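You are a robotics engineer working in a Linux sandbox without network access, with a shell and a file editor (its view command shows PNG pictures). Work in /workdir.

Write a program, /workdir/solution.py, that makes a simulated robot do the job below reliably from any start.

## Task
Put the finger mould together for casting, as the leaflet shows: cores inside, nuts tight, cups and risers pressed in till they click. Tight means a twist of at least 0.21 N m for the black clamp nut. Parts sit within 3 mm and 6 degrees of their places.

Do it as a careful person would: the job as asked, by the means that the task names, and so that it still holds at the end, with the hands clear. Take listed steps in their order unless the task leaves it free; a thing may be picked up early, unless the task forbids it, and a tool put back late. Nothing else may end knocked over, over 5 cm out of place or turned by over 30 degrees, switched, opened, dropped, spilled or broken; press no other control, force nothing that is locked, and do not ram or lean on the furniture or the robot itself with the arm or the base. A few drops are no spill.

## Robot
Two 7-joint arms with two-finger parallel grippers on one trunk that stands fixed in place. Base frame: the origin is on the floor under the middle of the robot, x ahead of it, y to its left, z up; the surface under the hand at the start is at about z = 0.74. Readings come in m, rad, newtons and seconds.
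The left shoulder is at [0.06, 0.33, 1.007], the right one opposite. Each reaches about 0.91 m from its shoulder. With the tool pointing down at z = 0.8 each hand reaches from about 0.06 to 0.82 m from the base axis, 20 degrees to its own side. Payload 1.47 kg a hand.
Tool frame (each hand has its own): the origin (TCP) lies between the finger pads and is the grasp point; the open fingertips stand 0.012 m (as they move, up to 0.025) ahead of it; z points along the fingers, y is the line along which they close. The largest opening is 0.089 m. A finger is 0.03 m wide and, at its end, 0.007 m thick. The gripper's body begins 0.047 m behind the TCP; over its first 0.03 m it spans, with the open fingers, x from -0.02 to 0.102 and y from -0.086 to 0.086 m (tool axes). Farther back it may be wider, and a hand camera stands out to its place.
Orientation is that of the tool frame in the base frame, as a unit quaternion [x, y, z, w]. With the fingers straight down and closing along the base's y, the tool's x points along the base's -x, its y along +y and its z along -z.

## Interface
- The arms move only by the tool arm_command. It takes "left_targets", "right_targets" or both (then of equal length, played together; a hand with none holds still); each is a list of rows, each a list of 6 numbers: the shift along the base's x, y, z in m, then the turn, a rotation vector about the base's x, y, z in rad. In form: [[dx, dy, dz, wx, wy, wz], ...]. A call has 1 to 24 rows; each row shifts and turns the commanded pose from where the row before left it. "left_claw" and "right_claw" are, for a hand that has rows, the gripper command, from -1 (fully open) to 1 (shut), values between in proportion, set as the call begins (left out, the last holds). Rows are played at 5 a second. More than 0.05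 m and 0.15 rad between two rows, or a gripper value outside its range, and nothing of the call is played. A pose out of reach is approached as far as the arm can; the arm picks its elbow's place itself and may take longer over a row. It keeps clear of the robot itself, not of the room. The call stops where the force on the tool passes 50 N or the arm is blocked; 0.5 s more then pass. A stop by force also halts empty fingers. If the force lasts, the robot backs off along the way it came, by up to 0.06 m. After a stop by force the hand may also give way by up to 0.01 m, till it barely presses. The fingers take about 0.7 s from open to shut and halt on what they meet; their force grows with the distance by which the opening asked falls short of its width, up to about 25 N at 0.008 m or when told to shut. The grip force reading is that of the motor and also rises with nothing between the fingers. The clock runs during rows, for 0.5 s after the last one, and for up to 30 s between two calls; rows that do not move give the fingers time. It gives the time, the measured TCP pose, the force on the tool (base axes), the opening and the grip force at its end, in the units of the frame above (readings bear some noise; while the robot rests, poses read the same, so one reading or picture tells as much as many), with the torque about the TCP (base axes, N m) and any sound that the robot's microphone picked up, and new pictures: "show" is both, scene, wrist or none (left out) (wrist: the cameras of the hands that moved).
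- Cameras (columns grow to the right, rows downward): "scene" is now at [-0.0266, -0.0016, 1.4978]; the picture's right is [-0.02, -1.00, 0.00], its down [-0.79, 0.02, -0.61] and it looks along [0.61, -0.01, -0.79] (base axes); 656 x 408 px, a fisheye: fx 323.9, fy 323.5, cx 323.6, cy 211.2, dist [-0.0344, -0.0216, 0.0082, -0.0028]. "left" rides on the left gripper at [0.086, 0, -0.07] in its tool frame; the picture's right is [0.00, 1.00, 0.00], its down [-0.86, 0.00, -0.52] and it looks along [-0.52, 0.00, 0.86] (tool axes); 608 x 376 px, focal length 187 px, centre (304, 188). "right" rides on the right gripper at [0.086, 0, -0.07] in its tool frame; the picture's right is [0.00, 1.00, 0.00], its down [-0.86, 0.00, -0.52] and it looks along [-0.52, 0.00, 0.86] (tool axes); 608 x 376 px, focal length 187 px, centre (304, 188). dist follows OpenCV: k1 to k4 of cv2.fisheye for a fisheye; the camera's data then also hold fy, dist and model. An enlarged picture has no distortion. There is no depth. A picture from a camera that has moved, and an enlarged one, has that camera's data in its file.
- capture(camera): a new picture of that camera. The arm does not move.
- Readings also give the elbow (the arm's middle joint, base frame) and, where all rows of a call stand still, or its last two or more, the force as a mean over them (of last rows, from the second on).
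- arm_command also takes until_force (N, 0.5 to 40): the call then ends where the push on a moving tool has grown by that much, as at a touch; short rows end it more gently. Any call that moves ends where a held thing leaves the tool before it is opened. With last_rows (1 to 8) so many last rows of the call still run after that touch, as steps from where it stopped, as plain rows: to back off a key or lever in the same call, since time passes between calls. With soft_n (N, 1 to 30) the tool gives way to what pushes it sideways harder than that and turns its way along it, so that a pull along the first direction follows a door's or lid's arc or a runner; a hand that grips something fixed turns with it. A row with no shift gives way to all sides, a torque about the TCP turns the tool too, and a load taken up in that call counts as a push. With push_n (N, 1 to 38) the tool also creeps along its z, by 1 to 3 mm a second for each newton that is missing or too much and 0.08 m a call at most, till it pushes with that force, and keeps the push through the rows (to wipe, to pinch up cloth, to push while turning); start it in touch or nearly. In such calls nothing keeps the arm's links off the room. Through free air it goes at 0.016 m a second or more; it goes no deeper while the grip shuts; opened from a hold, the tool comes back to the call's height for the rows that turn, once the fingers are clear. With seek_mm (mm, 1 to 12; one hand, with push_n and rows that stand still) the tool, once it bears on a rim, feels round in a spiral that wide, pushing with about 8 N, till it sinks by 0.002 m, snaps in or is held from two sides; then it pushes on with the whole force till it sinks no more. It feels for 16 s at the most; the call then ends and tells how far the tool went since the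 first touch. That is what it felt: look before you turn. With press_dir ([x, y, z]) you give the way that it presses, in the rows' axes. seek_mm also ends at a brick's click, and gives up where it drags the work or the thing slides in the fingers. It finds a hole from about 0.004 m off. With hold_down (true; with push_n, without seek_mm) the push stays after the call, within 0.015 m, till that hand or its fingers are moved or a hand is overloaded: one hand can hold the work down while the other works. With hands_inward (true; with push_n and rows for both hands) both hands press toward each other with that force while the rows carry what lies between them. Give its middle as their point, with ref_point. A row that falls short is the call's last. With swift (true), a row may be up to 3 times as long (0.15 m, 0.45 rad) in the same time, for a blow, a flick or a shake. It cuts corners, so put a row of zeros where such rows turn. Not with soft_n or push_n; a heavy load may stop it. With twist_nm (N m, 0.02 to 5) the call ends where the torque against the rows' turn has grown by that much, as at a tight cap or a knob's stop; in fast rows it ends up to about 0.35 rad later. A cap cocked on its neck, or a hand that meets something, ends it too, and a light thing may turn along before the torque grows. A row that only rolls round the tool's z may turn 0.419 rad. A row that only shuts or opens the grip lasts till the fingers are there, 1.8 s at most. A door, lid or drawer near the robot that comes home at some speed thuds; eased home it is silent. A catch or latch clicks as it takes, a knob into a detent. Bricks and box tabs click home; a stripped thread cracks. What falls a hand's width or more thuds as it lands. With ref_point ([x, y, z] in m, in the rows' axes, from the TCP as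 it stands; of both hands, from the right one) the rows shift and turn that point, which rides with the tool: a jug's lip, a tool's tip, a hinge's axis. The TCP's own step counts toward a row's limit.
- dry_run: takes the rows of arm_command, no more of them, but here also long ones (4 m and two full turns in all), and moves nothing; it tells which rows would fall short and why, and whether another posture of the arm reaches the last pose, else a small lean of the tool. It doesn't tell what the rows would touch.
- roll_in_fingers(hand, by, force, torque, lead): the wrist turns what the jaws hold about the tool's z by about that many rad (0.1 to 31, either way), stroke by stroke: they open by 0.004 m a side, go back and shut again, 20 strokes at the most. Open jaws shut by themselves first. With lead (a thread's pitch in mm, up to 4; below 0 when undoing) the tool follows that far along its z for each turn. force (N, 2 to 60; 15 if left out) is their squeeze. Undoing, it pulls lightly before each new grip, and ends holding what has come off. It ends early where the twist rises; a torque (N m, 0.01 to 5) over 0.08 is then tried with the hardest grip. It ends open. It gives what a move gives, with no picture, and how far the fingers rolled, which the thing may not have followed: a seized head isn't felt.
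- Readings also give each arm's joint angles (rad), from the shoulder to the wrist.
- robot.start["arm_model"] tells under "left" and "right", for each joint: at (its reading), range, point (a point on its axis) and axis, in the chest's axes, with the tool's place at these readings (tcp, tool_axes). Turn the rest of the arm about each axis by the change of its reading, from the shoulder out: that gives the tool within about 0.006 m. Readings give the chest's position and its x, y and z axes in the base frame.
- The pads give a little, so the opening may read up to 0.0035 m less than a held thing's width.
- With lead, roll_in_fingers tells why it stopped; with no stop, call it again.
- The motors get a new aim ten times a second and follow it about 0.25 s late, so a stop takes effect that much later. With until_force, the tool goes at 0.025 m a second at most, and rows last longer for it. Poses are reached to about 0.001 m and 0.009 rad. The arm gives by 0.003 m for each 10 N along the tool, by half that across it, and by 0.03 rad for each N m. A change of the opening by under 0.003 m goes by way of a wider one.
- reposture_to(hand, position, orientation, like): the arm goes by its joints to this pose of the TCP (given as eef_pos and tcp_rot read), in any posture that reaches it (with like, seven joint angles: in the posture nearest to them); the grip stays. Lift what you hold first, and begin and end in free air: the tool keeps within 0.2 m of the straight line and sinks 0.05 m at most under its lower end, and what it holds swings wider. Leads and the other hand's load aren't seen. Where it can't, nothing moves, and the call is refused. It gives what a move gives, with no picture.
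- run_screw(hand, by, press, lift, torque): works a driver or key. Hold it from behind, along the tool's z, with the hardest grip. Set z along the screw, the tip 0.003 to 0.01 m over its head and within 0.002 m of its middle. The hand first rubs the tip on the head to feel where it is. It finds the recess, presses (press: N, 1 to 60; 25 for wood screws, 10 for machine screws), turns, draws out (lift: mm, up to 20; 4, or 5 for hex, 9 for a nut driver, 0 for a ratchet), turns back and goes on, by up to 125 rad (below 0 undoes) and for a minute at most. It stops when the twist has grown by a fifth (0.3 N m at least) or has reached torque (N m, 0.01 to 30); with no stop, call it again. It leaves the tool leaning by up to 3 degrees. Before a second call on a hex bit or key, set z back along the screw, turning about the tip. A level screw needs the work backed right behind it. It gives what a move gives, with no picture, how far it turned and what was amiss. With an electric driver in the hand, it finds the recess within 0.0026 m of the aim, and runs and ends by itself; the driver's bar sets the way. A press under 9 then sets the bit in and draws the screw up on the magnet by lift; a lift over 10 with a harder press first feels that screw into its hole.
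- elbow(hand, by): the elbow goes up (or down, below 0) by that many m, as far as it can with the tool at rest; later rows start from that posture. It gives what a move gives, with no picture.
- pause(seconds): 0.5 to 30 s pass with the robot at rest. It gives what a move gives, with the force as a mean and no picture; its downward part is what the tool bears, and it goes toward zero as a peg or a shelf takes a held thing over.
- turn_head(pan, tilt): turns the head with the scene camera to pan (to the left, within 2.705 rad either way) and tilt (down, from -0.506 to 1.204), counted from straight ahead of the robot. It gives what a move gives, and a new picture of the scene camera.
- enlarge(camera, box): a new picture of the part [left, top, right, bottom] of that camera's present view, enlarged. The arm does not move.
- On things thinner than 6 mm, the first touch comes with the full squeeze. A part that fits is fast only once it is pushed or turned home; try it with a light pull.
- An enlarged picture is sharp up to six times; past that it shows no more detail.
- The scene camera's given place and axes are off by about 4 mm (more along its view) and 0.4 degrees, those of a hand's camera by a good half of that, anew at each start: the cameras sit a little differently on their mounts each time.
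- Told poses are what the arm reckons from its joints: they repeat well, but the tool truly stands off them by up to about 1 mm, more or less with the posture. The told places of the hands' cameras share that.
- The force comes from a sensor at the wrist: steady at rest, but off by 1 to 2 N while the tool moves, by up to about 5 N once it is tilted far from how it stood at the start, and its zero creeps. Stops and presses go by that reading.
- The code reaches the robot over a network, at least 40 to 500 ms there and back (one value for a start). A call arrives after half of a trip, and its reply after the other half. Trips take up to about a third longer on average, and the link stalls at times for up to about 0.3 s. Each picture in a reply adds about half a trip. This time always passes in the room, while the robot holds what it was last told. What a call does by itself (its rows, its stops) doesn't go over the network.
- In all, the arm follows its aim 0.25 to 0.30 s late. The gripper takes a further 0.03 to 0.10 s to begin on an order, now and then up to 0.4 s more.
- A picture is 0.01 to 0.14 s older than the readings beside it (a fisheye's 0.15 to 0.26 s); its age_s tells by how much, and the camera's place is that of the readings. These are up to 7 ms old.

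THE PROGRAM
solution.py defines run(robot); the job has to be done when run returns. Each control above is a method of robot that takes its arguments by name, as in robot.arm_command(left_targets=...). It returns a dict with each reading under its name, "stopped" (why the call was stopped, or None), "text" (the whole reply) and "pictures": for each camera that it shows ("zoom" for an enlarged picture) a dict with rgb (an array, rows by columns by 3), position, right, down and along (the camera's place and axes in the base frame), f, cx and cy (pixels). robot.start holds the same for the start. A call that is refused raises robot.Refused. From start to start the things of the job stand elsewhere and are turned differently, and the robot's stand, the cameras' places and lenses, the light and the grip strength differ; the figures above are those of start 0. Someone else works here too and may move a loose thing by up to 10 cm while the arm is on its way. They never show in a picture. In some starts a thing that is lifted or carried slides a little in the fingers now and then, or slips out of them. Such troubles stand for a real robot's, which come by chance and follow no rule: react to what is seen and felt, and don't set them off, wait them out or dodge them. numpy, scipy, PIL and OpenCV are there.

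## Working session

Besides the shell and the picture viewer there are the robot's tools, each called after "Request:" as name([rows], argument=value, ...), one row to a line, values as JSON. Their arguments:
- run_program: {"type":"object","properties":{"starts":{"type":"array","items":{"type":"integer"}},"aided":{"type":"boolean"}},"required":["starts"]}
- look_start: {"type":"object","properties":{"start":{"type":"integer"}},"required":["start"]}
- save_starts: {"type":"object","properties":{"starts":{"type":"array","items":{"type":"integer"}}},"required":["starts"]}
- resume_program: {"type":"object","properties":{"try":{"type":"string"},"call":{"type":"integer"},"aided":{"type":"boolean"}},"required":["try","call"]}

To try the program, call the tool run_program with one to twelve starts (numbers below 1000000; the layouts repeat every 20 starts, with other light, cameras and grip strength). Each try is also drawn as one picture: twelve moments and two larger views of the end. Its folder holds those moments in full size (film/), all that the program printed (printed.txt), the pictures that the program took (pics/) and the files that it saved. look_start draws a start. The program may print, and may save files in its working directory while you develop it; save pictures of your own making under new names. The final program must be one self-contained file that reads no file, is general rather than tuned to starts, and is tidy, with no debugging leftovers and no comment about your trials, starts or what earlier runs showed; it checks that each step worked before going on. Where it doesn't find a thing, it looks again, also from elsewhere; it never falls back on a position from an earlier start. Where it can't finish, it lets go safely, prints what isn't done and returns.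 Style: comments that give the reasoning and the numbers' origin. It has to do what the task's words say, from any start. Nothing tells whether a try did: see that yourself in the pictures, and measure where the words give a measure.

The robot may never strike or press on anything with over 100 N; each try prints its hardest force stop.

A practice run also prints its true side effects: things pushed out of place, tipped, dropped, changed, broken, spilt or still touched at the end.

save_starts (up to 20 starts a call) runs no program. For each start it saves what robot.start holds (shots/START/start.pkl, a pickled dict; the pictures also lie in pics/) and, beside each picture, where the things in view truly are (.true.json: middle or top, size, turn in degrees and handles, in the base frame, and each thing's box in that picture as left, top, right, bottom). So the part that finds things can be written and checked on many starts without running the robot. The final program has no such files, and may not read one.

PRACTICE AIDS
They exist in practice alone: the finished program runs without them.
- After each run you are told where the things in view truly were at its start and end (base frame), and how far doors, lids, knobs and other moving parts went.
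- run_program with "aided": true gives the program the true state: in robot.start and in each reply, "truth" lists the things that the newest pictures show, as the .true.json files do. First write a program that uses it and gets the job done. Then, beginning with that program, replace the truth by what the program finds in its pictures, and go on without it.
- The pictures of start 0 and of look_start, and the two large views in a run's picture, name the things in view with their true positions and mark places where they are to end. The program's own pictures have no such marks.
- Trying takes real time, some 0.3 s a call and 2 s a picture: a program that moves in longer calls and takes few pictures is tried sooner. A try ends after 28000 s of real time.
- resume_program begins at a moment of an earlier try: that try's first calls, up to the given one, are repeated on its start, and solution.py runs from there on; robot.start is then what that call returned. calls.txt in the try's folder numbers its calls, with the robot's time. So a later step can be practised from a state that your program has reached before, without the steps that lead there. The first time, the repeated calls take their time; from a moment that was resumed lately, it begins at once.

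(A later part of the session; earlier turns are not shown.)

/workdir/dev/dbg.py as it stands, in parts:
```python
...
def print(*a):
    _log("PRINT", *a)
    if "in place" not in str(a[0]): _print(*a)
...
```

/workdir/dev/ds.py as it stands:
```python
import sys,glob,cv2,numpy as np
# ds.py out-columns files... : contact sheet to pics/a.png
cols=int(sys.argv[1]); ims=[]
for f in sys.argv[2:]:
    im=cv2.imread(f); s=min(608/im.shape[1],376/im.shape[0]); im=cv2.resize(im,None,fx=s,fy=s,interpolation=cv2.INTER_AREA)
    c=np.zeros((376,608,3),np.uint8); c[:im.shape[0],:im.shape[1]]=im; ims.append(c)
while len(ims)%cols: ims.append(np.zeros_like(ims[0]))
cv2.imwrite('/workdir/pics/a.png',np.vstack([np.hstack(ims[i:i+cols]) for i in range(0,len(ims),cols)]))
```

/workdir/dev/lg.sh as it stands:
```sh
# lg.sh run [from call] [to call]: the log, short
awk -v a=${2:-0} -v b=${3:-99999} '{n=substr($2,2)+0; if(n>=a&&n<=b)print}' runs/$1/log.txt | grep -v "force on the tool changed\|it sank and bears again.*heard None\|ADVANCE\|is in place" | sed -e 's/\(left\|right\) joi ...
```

```bash
cd /workdir; grep -h -B3 "left the tool" runs/0{17,18,21}_*/log.txt | sed 's/  */ /g' | cut -c1-150; W=150 sh dev/lg.sh 021_start33 52 135 | grep -v stock | head -30; W=150 sh dev/lg.sh 021_start33 330 345 | grep -v stock
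```

```text
 270 c144 seen core 0.83 [311.1 -26.4 764.4] yaw -57.6 z [-0.029, -0.001, -1.0] moved [-0.77 -0.67 -3.03] true[ 0.01 -0.37 -6.13]
 281 c152 took right grip 41 open 0.0156 cpu 2.6
 281 c152 SET DOWN [ 368.4 -111. 759. ] yaw 180.0 z [-0.97, 0.0, -0.242] cost 17.5 tool [ 382. -169. 787.4] yaw 0.0 z [-0.515, 0.0, -0.857]
 287 c153 . arm_command stopped in row 23 (right hand): the held thing left the tool; the commanded pose is now the measured one heard None
--
 248 c108 ADVANCE core
 248 c108 TAKE core [ 400.2 -106.9 765.3] yaw -92.3 z [-0.02, -0.019, 1.0]
 262 c112 seen core 0.82 [ 400.6 -105.6 763.4] yaw -93.0 z [0.018, -0.008, 1.0] moved [ 0.47 1.35 -1.89] true[-0.41 0.39 -1.42]
 274 c119 . arm_command stopped in row 7 (left hand): the held thing left the tool; the commanded pose is now the measured one heard None
--
 166 c70 seen orange half 0.97 [279.5 319.2 740. ] yaw -77.0 z [-0.0, 0.0, 1.0] moved [-0.01 -0.8 -0.68] true[0.54 0.17 0. ]
 178 c78 took right grip 0 open 0.0381 cpu 0.3
 178 c78 PUT IN cost 0.2 tool [425.9 -31.2 776.3] yaw 90.2 z [0.0, 0.0, -1.0]
 181 c79 . arm_command stopped in row 12 (right hand): the held thing left the tool; the commanded pose is now the measured one heard None
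--
 82 c44 seen orange half 0.92 [338.7 424.3 740. ] yaw -91.4 z [0.0, -0.0, 1.0] moved [0.83 0.74 0.32] true[0.74 0.28 0. ]
 91 c51 took left grip 1 open 0.0381 cpu 0.3
 91 c51 PUT IN cost 0.3 tool [523.8 262.8 776.3] yaw -92.5 z [0.0, 0.0, -1.0]
 93 c52 . arm_command stopped in row 7 (left hand): the held thing left the tool; the commanded pose is now the measured one heard None
 93 c52 . arm_command stopped in row 7 (left hand): the held thing left the tool; the commanded pose is now the measured one heard None
 93 c52 PRINT orange half: the orange half has left the fingers
 129 c67 roll [5.35, 3.24, 4.11, 3.9]
 129 c67 seen core 0.83 [455.1 -228.3 764.9] yaw -17.4 z [0.019, -0.013, 1.0] moved [-13.29 5.11 14.05] true[-1.81 -0.28 0.08]
 139 c70 match clamp plate 0.99 [519.7 177.9 740.1] yaw -92.5 z [0.0, -0.003, 1.0] moved [-0.34 -0.07 0.13] true[0.68 0.79 0.13]
 139 c70 TAKE orange half [339. 424.8 740. ] yaw -91.6
 143 c74 match orange half 0.94 [339.8 425.5 740. ] yaw -91.7 z [0.001, 0.001, 1.0] moved [0.86 0.67 -0.04] true[0.85 0.47 -0.04]
 143 c74 seen orange half 0.94 [339.8 425.5 740. ] yaw -91.7 moved [0.86 0.67 0. ] true[0.85 0.47 0. ]
 152 c81 took left grip 1 open 0.0381 cpu 0.3
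 152 c81 PUT IN cost 0.3 tool [523.4 262.8 776.3] yaw -92.5
 154 c83 match clamp plate 0.87 [519.6 178. 740. ] yaw -92.6 z [-0.003, -0.0, 1.0] moved [-0.16 0.04 0.03] true[0.52 0.94 0.03]
 157 c85 in hand 0.90 shift [0.34 -0.07 0. ] turn [1.32 1.34 -0.37] open 0.0381 true[0.69 0.05 -0.1 ]
 162 c87 lower short 39.7 off [0.24 0.07] F [0. -0.2 -0.6] M [0.14 0.06 0. ] [0.13 0.07 -0.04]
 170 c88 . seek: [-0.0017, -0.0008, -0.0399] 
 173 c91 check 0.93 off [-0.18 -0.21 -0.13] z [0. 0.01 1. ] true[0.68 0.9 -0. ]
 173 c91 TAKE dowel [183.4 312.3 744.9] yaw -90.9 z [1.0, -0.016, 0.0]
 182 c93 . dry right hand would fall short: row 8, 9 (row 8: the arm would meet the robot's body; short by 0.119 m and 0.471 rad; no clear posture rea
 183 c95 . dry right hand would fall short: row 8, 9 (row 8: the arm would meet the robot's body; short by 0.119 m and 0.471 rad; no clear posture rea
 183 c96 . dry right hand would fall short: row 8, 9 (row 8: the arm would meet the other arm; short by 0.076 m and 0.157 rad; no clear posture reache
 185 c98 . dry right hand would fall short: row 8, 9 (row 8: the arm would meet the other arm; short by 0.076 m and 0.157 rad; no clear posture reache
 185 c99 . dry right hand would fall short: row 8, 9 (row 8: the arm would meet the other arm; short by 0.076 m and 0.07 rad; no clear posture reaches
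 187 c101 . dry right hand would fall short: row 8, 9 (row 8: the arm would meet the other arm; short by 0.076 m and 0.07 rad; no clear posture reache
 197 c106 seen dowel 0.16 [198.8 315.6 740. ] yaw 0.0 moved [-2.55 3.53 13.06] true[-220.2 185.56 0. ]
 197 c107 find_near dowel [0.2 0.31 0.74] False
 197 c107 PRINT dowel: it isn't where it seemed to be
 236 c122 roll [5.37, 3.19, 4.19, 3.83]
 236 c122 seen core 0.83 [455.5 -227.6 764.6] yaw -17.4 z [0.006, -0.005, 1.0] moved [-13.01 5.79 13.76] true[-1.52 0.42 -0.22]
 236 c122 TAKE dowel [420.3 130.4 740. ] yaw -0.0
 243 c126 seen dowel 0.87 [417.2 129.3 740. ] yaw 0.1 moved [-3.08 -1.11 0. ] true[-1.77 -0.68 0. ]
 253 c134 took right grip 1 open 0.01 cpu 0.3
 642 c330 . fingers rolled: 18.85 strokes: 7
 704 c331 . fingers rolled: 15.708 strokes: 6
 738 c332 . roll_in_fingers the twist at the wrist rose to the torque asked for heard None
 738 c332 . fingers rolled: 3.595 strokes: 4 stopped: the twist at the wrist rose to the torque asked for
 738 c332 tightened True 820.6
 746 c336 seen nut 0.61 [789.1 -146.6 755.2] yaw 2.2 z [-0.038, 0.999, 0.0] moved [2.31 2.22 0. ] 
 746 c336 PRINT nut: no hand can get at it
```

```bash
cd /workdir; cat runs/0{18,19,21}_*/log.txt | grep " seen " | sed 's/ half//' | awk '{a[$4]=a[$4]" "$5} END{for(k in a) print k, a[k]}' | while read k v; do echo $k $(echo $v | tr ' ' '\n' | sort -n | head -12); done; grep -h stock runs/021*/log.txt | sed 's/.*leaflet:1.00//; s/ half//g; s/clamp //; s/[a-z]*:1.00//g; s/  */ /g' | cut -c1-260 | head -12; python3 dev/ds.py 2 runs/021_start33/d0336_seen_nut.jpg runs/021_start33/d0106_seen_dowel.jpg; ls runs/021_start33/*survey*
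```

```text
orange 0.42 0.42 0.43 0.46 0.92 0.94 0.95 0.95 0.95 0.95 0.96 0.97
core 0.18 0.22 0.65 0.77 0.77 0.78 0.78 0.79 0.79 0.80 0.80 0.80
washer 0.92 0.92 0.92 0.93 0.93 0.94 0.95 0.96 0.96 0.97
nut 0.07 0.61 0.82 0.84 0.84 0.84 0.85 0.87 0.89 0.90 0.90 0.91
dowel 0.16 0.78 0.87 0.87 0.90 0.91 0.91 0.91 0.92 0.94 0.95 0.95
grey 0.85 0.89 0.90 0.91 0.96
riser 0.00 0.18 0.18 0.19 0.19 0.19 0.20 0.56 0.56 0.57 0.86 0.89
cup 0.77 0.81 0.85 0.87 0.87 0.88 0.89 0.91 0.91 0.93 0.93 0.95
 orange:0.95 grey:0.99 nut:0.78 nut:0.77 riser:0.75 riser:0.71 riser:0.67 cup:0.81 dowel:0.79 washer:0.75 dowel:0.75 cup:0.75 washer:0.75 cup:0.74 core:0.86 core:0.85 core:0.56
 grey:0.76 nut:0.93 nut:0.75 riser:0.74 riser:0.71 riser:0.71 cup:0.80 cup:0.79 washer:0.85 cup:0.75 washer:0.87 core:0.84 core:0.67 core:0.86
 orange:0.96 grey:0.98 nut:0.81 nut:0.79 riser:0.78 riser:0.77 riser:0.64 cup:0.81 cup:0.80 dowel:0.79 dowel:0.78 washer:0.75 washer:0.75 cup:0.73 core:0.90 core:0.89 core:0.86
 orange:0.95 grey:0.98 riser:0.81 riser:0.79 riser:0.76 nut:0.75 nut:0.57 cup:0.82 cup:0.79 dowel:0.77 cup:0.68 dowel:0.67 washer:0.66 washer:0.65 core:0.81 core:0.77 core:0.63
 orange:0.87 grey:0.85 riser:0.79 riser:0.79 riser:0.78 nut:0.74 nut:0.54 cup:0.82 cup:0.80 dowel:0.77 cup:0.69 washer:0.67 washer:0.66 dowel:0.64 core:0.85 core:0.83 core:0.61
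 grey:0.85 riser:0.80 riser:0.79 riser:0.76 nut:0.74 nut:0.53 cup:0.82 cup:0.80 dowel:0.76 washer:0.69 cup:0.69 washer:0.68 dowel:0.65 core:0.85 core:0.83 core:0.60
 riser:0.80 riser:0.79 riser:0.77 nut:0.76 cup:0.83 cup:0.80 cup:0.70
 riser:0.67
 riser:0.68
 riser:0.68
 riser:0.48
 riser:0.46
runs/021_start33/d0015_survey.jpg
runs/021_start33/d0062_survey.jpg
runs/021_start33/d0118_survey.jpg
runs/021_start33/d0346_survey.jpg
runs/021_start33/d0511_survey.jpg
runs/021_start33/d0523_survey.jpg
runs/021_start33/d0535_survey.jpg
runs/021_start33/d0587_survey.jpg
runs/021_start33/d0599_survey.jpg
runs/021_start33/d0611_survey.jpg
runs/021_start33/d0623_survey.jpg
runs/021_start33/d0675_survey.jpg
runs/021_start33/d0688_survey.jpg
runs/021_start33/d0700_survey.jpg
```

View /workdir/runs/021_start33/d0063_survey.jpg

```text
The path /workdir/runs/021_start33/d0063_survey.jpg does not exist. Please provide a valid path.
```

```bash
cd /workdir; python3 - <<'E'
import cv2,numpy as np
a=cv2.imread('runs/021_start33/d0062_survey.jpg'); print(a.shape)
b=cv2.imread('pics/a.png'); a=cv2.resize(a,None,fx=.68,fy=.68,interpolation=cv2.INTER_AREA)
b=cv2.resize(b,(a.shape[1]*2//3,b.shape[0]*a.shape[1]*2//3//b.shape[1])); b=np.pad(b,((0,0),(0,a.shape[1]-b.shape[1]),(0,0)))
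cv2.imwrite('pics/a.png',np.vstack([a,b]))
E
```

```text
(1218, 2182, 3)
```

View /workdir/pics/a.png

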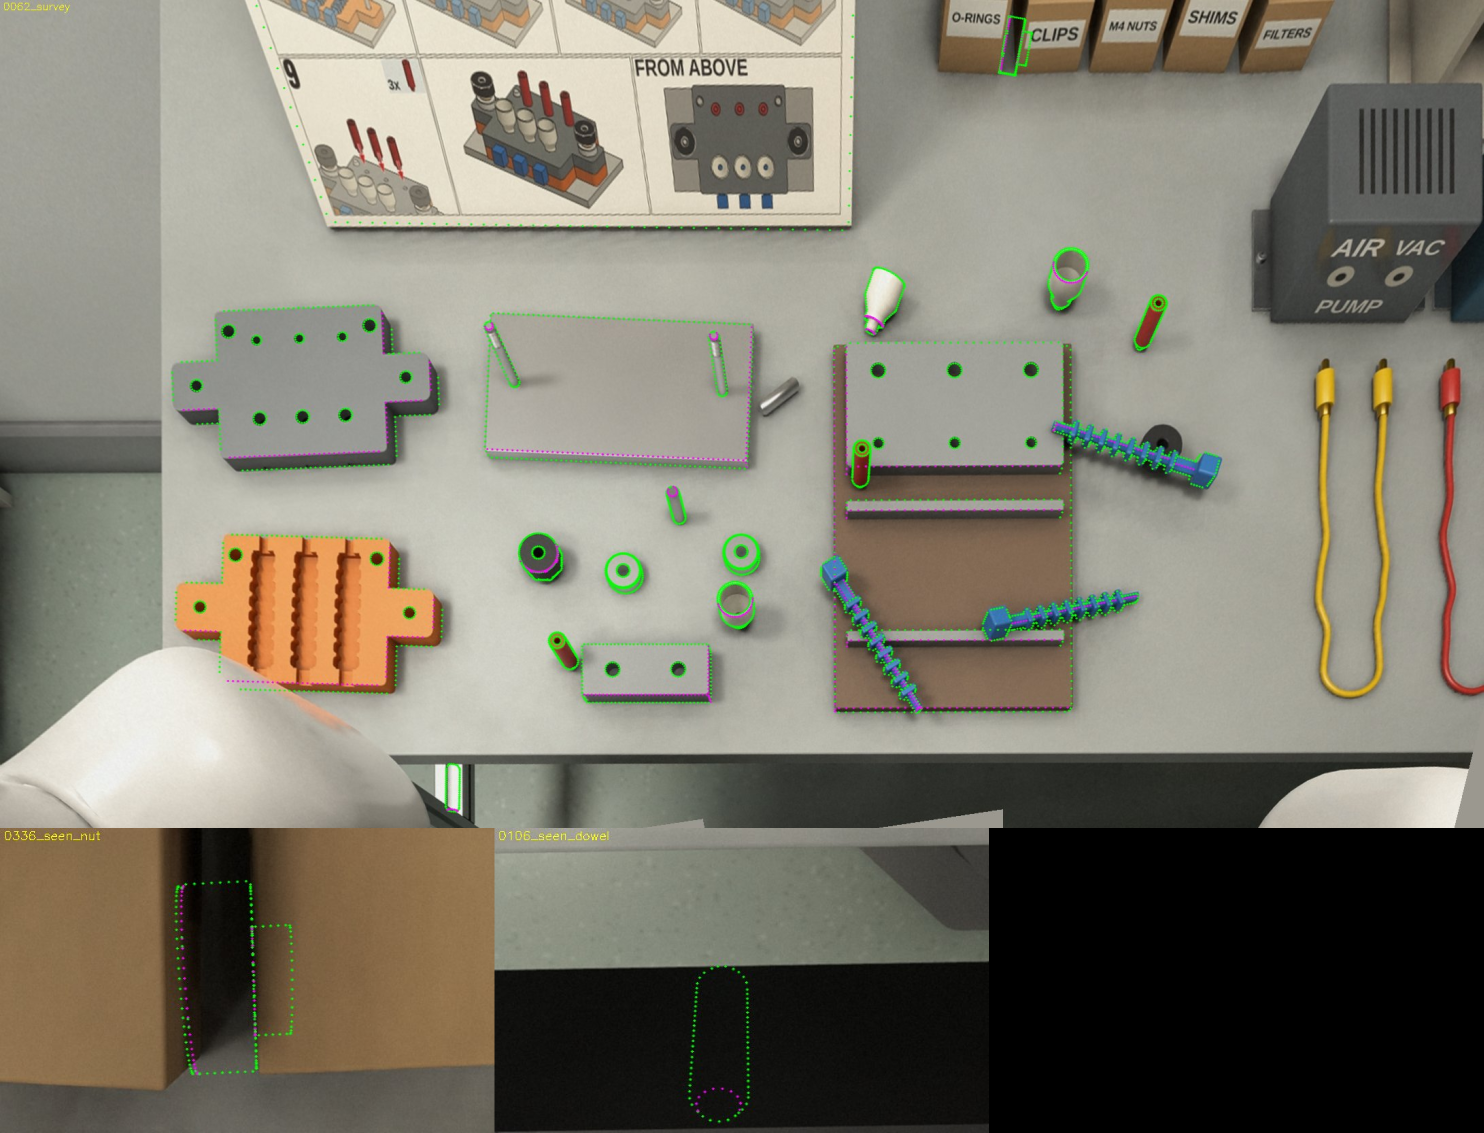

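```bash
cd /workdir; cat dev/t_find.py; sed -n 1,30p dev/t_plan.py
```

```text
exec(open('dev/lib.py').read())
def tiles(n): return [e['pic'] for e in pickle.load(open(f'runs/{"005" if n<10 else "006"}_start{n}/log.pkl','rb')) if e['tag']=='tile']
def scene(n): return mosaic([View(p) for p in tiles(n)],(0.17,-0.52),(0.84,0.68))
NAMES={'clamp plate':PLATE,'orange mould half':ORANGE,'grey mould half':GREY,'finger core':CORE,'steel dowel':DOWEL,'clamp washer':WASHER,'pouring cup':CUP,'vent riser':RISER,'black clamp nut':NUT}
def truth(n):
    out={}
    for f in glob.glob(f'shots/{n}/pics/*.true.json'):
        d=json.load(open(f))
        for t in (d if isinstance(d,list) else d.get('things',d)):
            if t['name'] in NAMES: out[tuple(t['centre'])]=t
    return list(out.values())
def find_all(v):
    S=Search(v); big=[S.large(s) for s in (RACK,ORANGE,GREY,PLATE,BLOCK)]; big=[S.leaflet(big[3].pose[0,3]+.06)]+big
    bars=S.blue_bars(); small=[]
    for w in ({NUT:2,RISER:3},{CUP:3,WASHER:2,DOWEL:2}): small+=S.small(w,big[1:],[])
    return big+small+S.cores(bars,3,big[1:]+small)+S.clutter(big[1])
if __name__=='__main__':
  for n in map(int,sys.argv[1:]):
    t0=time.time(); v=scene(n); th=find_all(v); t1=time.time()-t0; tr=truth(n)
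    pickle.dump([(t.shape.name,t.pose,t.score,t.shape.low,t.shape.high) for t in th],open(f'dev/found{n}.pkl','wb'))
    pairs=[(t,min([x for x in th if x.shape is NAMES[t['name']]] or [Thing(DOWEL,np.eye(4),0)],key=lambda x:np.linalg.norm(x.middle-t['centre']))) for t in tr]
    A=np.array([[*x.middle[:2],1] for t,x in pairs]); E=np.array([t['centre']-x.middle for t,x in pairs]); ok=(np.linalg.norm(E-np.median(E,0),axis=1)<.008)&np.array([x.shape is not CORE for t,x in pairs])
    r=(E-A@np.linalg.lstsq(A[ok],E[ok],rcond=None)[0])*1000; bad=[]
    for (t,x),e in zip(pairs,r):
        tilt=np.degrees(np.arccos(np.clip(x.pose[2,2],-1,1))); dy=np.degrees(wrap(yaw_of(x.pose)-np.radians(t['yaw'])))
        if np.linalg.norm(e)>(6 if x.shape is CORE else 2.5) or abs(tilt-t['tilt'])>8 or (x.shape in (ORANGE,GREY) and abs(dy)>3): bad.append(f"{x.shape.name}{e.round().astype(int).tolist()} tilt {tilt:.0f}/{t['tilt']} s{x.score:.2f}")
    print(n,f'{t1:.0f}s n={len(th)} off',(np.median(E,0)*1000).round(),'min',{s.name[:3]:round(float(min([x.score for x in th if x.shape is s] or [0])),2) for s in (LEAFLET,RACK,PLATE,NUT,CUP,WASHER,DOWEL,CORE)},bad,flush=True)
    cv2.imwrite(f'pics/find{n}.jpg',draw(v,th)[...,::-1])
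exec(open('dev/t_find.py').read().split('if __name__')[0])
import copy
SH={s.name:s for s in (PLATE,ORANGE,GREY,CORE,DOWEL,WASHER,CUP,RISER,NUT,RACK,BLOCK,LEAFLET)}
def load(n):
    room=Room.__new__(Room); room.hands={}; room.fixtures,room.loose,room.refuted,room.vacated=[],[],[],[]; room.mould,room.built,room.assembly=None,[(PLATE,np.eye(4))],[]
    for name,T,s,lo,hi in pickle.load(open(f'dev/found{n}.pkl','rb')):
        sh=SH.get(name) or Shape('clutter',[box(*zip(lo/MM,hi/MM))],step=50)
        if sh is CORE and T[2,2]<-.5: T=rolled(T)[2]
        if sh is PLATE: room.set_mould(T)
        else: (room.loose if sh in COUNTS else room.fixtures).append(Thing(sh,T,s))
    tr=truth(n); off=np.array([t for t in tr if 'plate' in t['name']][0]['centre'])[:2]-room.mould[:2,3]; eye=np.array([-.01,0,1.49])
    for i,t in enumerate(room.loose):
        if t.shape is CORE:
            c=min([x for x in tr if 'core' in x['name']],key=lambda x:np.linalg.norm(x['centre']-t.middle))
            if np.linalg.norm(c['centre']-t.middle)<.03:
                T=min(rolled(t.pose),key=lambda R:abs(np.degrees(np.arccos(R[2,2].clip(-1,1)))-c['tilt'])+.1*np.degrees(gap(R,t.pose)[1])); m=carry(T,CORE.middle)
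                room.loose[i]=Thing(CORE,slid(T,m,eye,c['centre'][2]-m[2]))
        elif t.shape is NUT and t.pose[2,2]<.9: room.loose[i]=Thing(NUT,flat(*t.middle[:2],TABLE))
        else: room.loose[i]=grounded(t,eye,room.fixtures)
    job=Job.__new__(Job); job.room=room; job.shunned=[]; job.steps=[Step(*s) for s in LEAFLET_STEPS]; return job
def tilt(m): return round(np.degrees(np.arccos(-m.tool[2,2].clip(-1,1))))
def settled(shape,M):
    T=levelled(shape,M); return Thing(shape,shifted(T,(bottom(shape,M)-bottom(shape,T))*EZ))
for n in map(int,sys.argv[1:]):
    t0=time.time(); job=load(n); room=job.room; out=[]
    for step in job.steps:
        k=0
        while step.places and k<6:
            k+=1
            try: part,place=job.choose(step)
```

```bash
cd /workdir; wc -l src/*.py; ls; ls runs 2>/dev/null | tail
```

```text
    92 src/a_geometry.py
   257 src/b_shapes.py
   203 src/c_vision.py
   323 src/d_find.py
   292 src/e_arm.py
   185 src/f_plan.py
   346 src/g_room.py
   421 src/h_job.py
  2119 total
dev
pics
runs
shots
solution.py
src
start0
018_start11
018_start14
018_start6
018_start8
019_start8
020_start7
021_start26
021_start31
021_start33
021_start34
```

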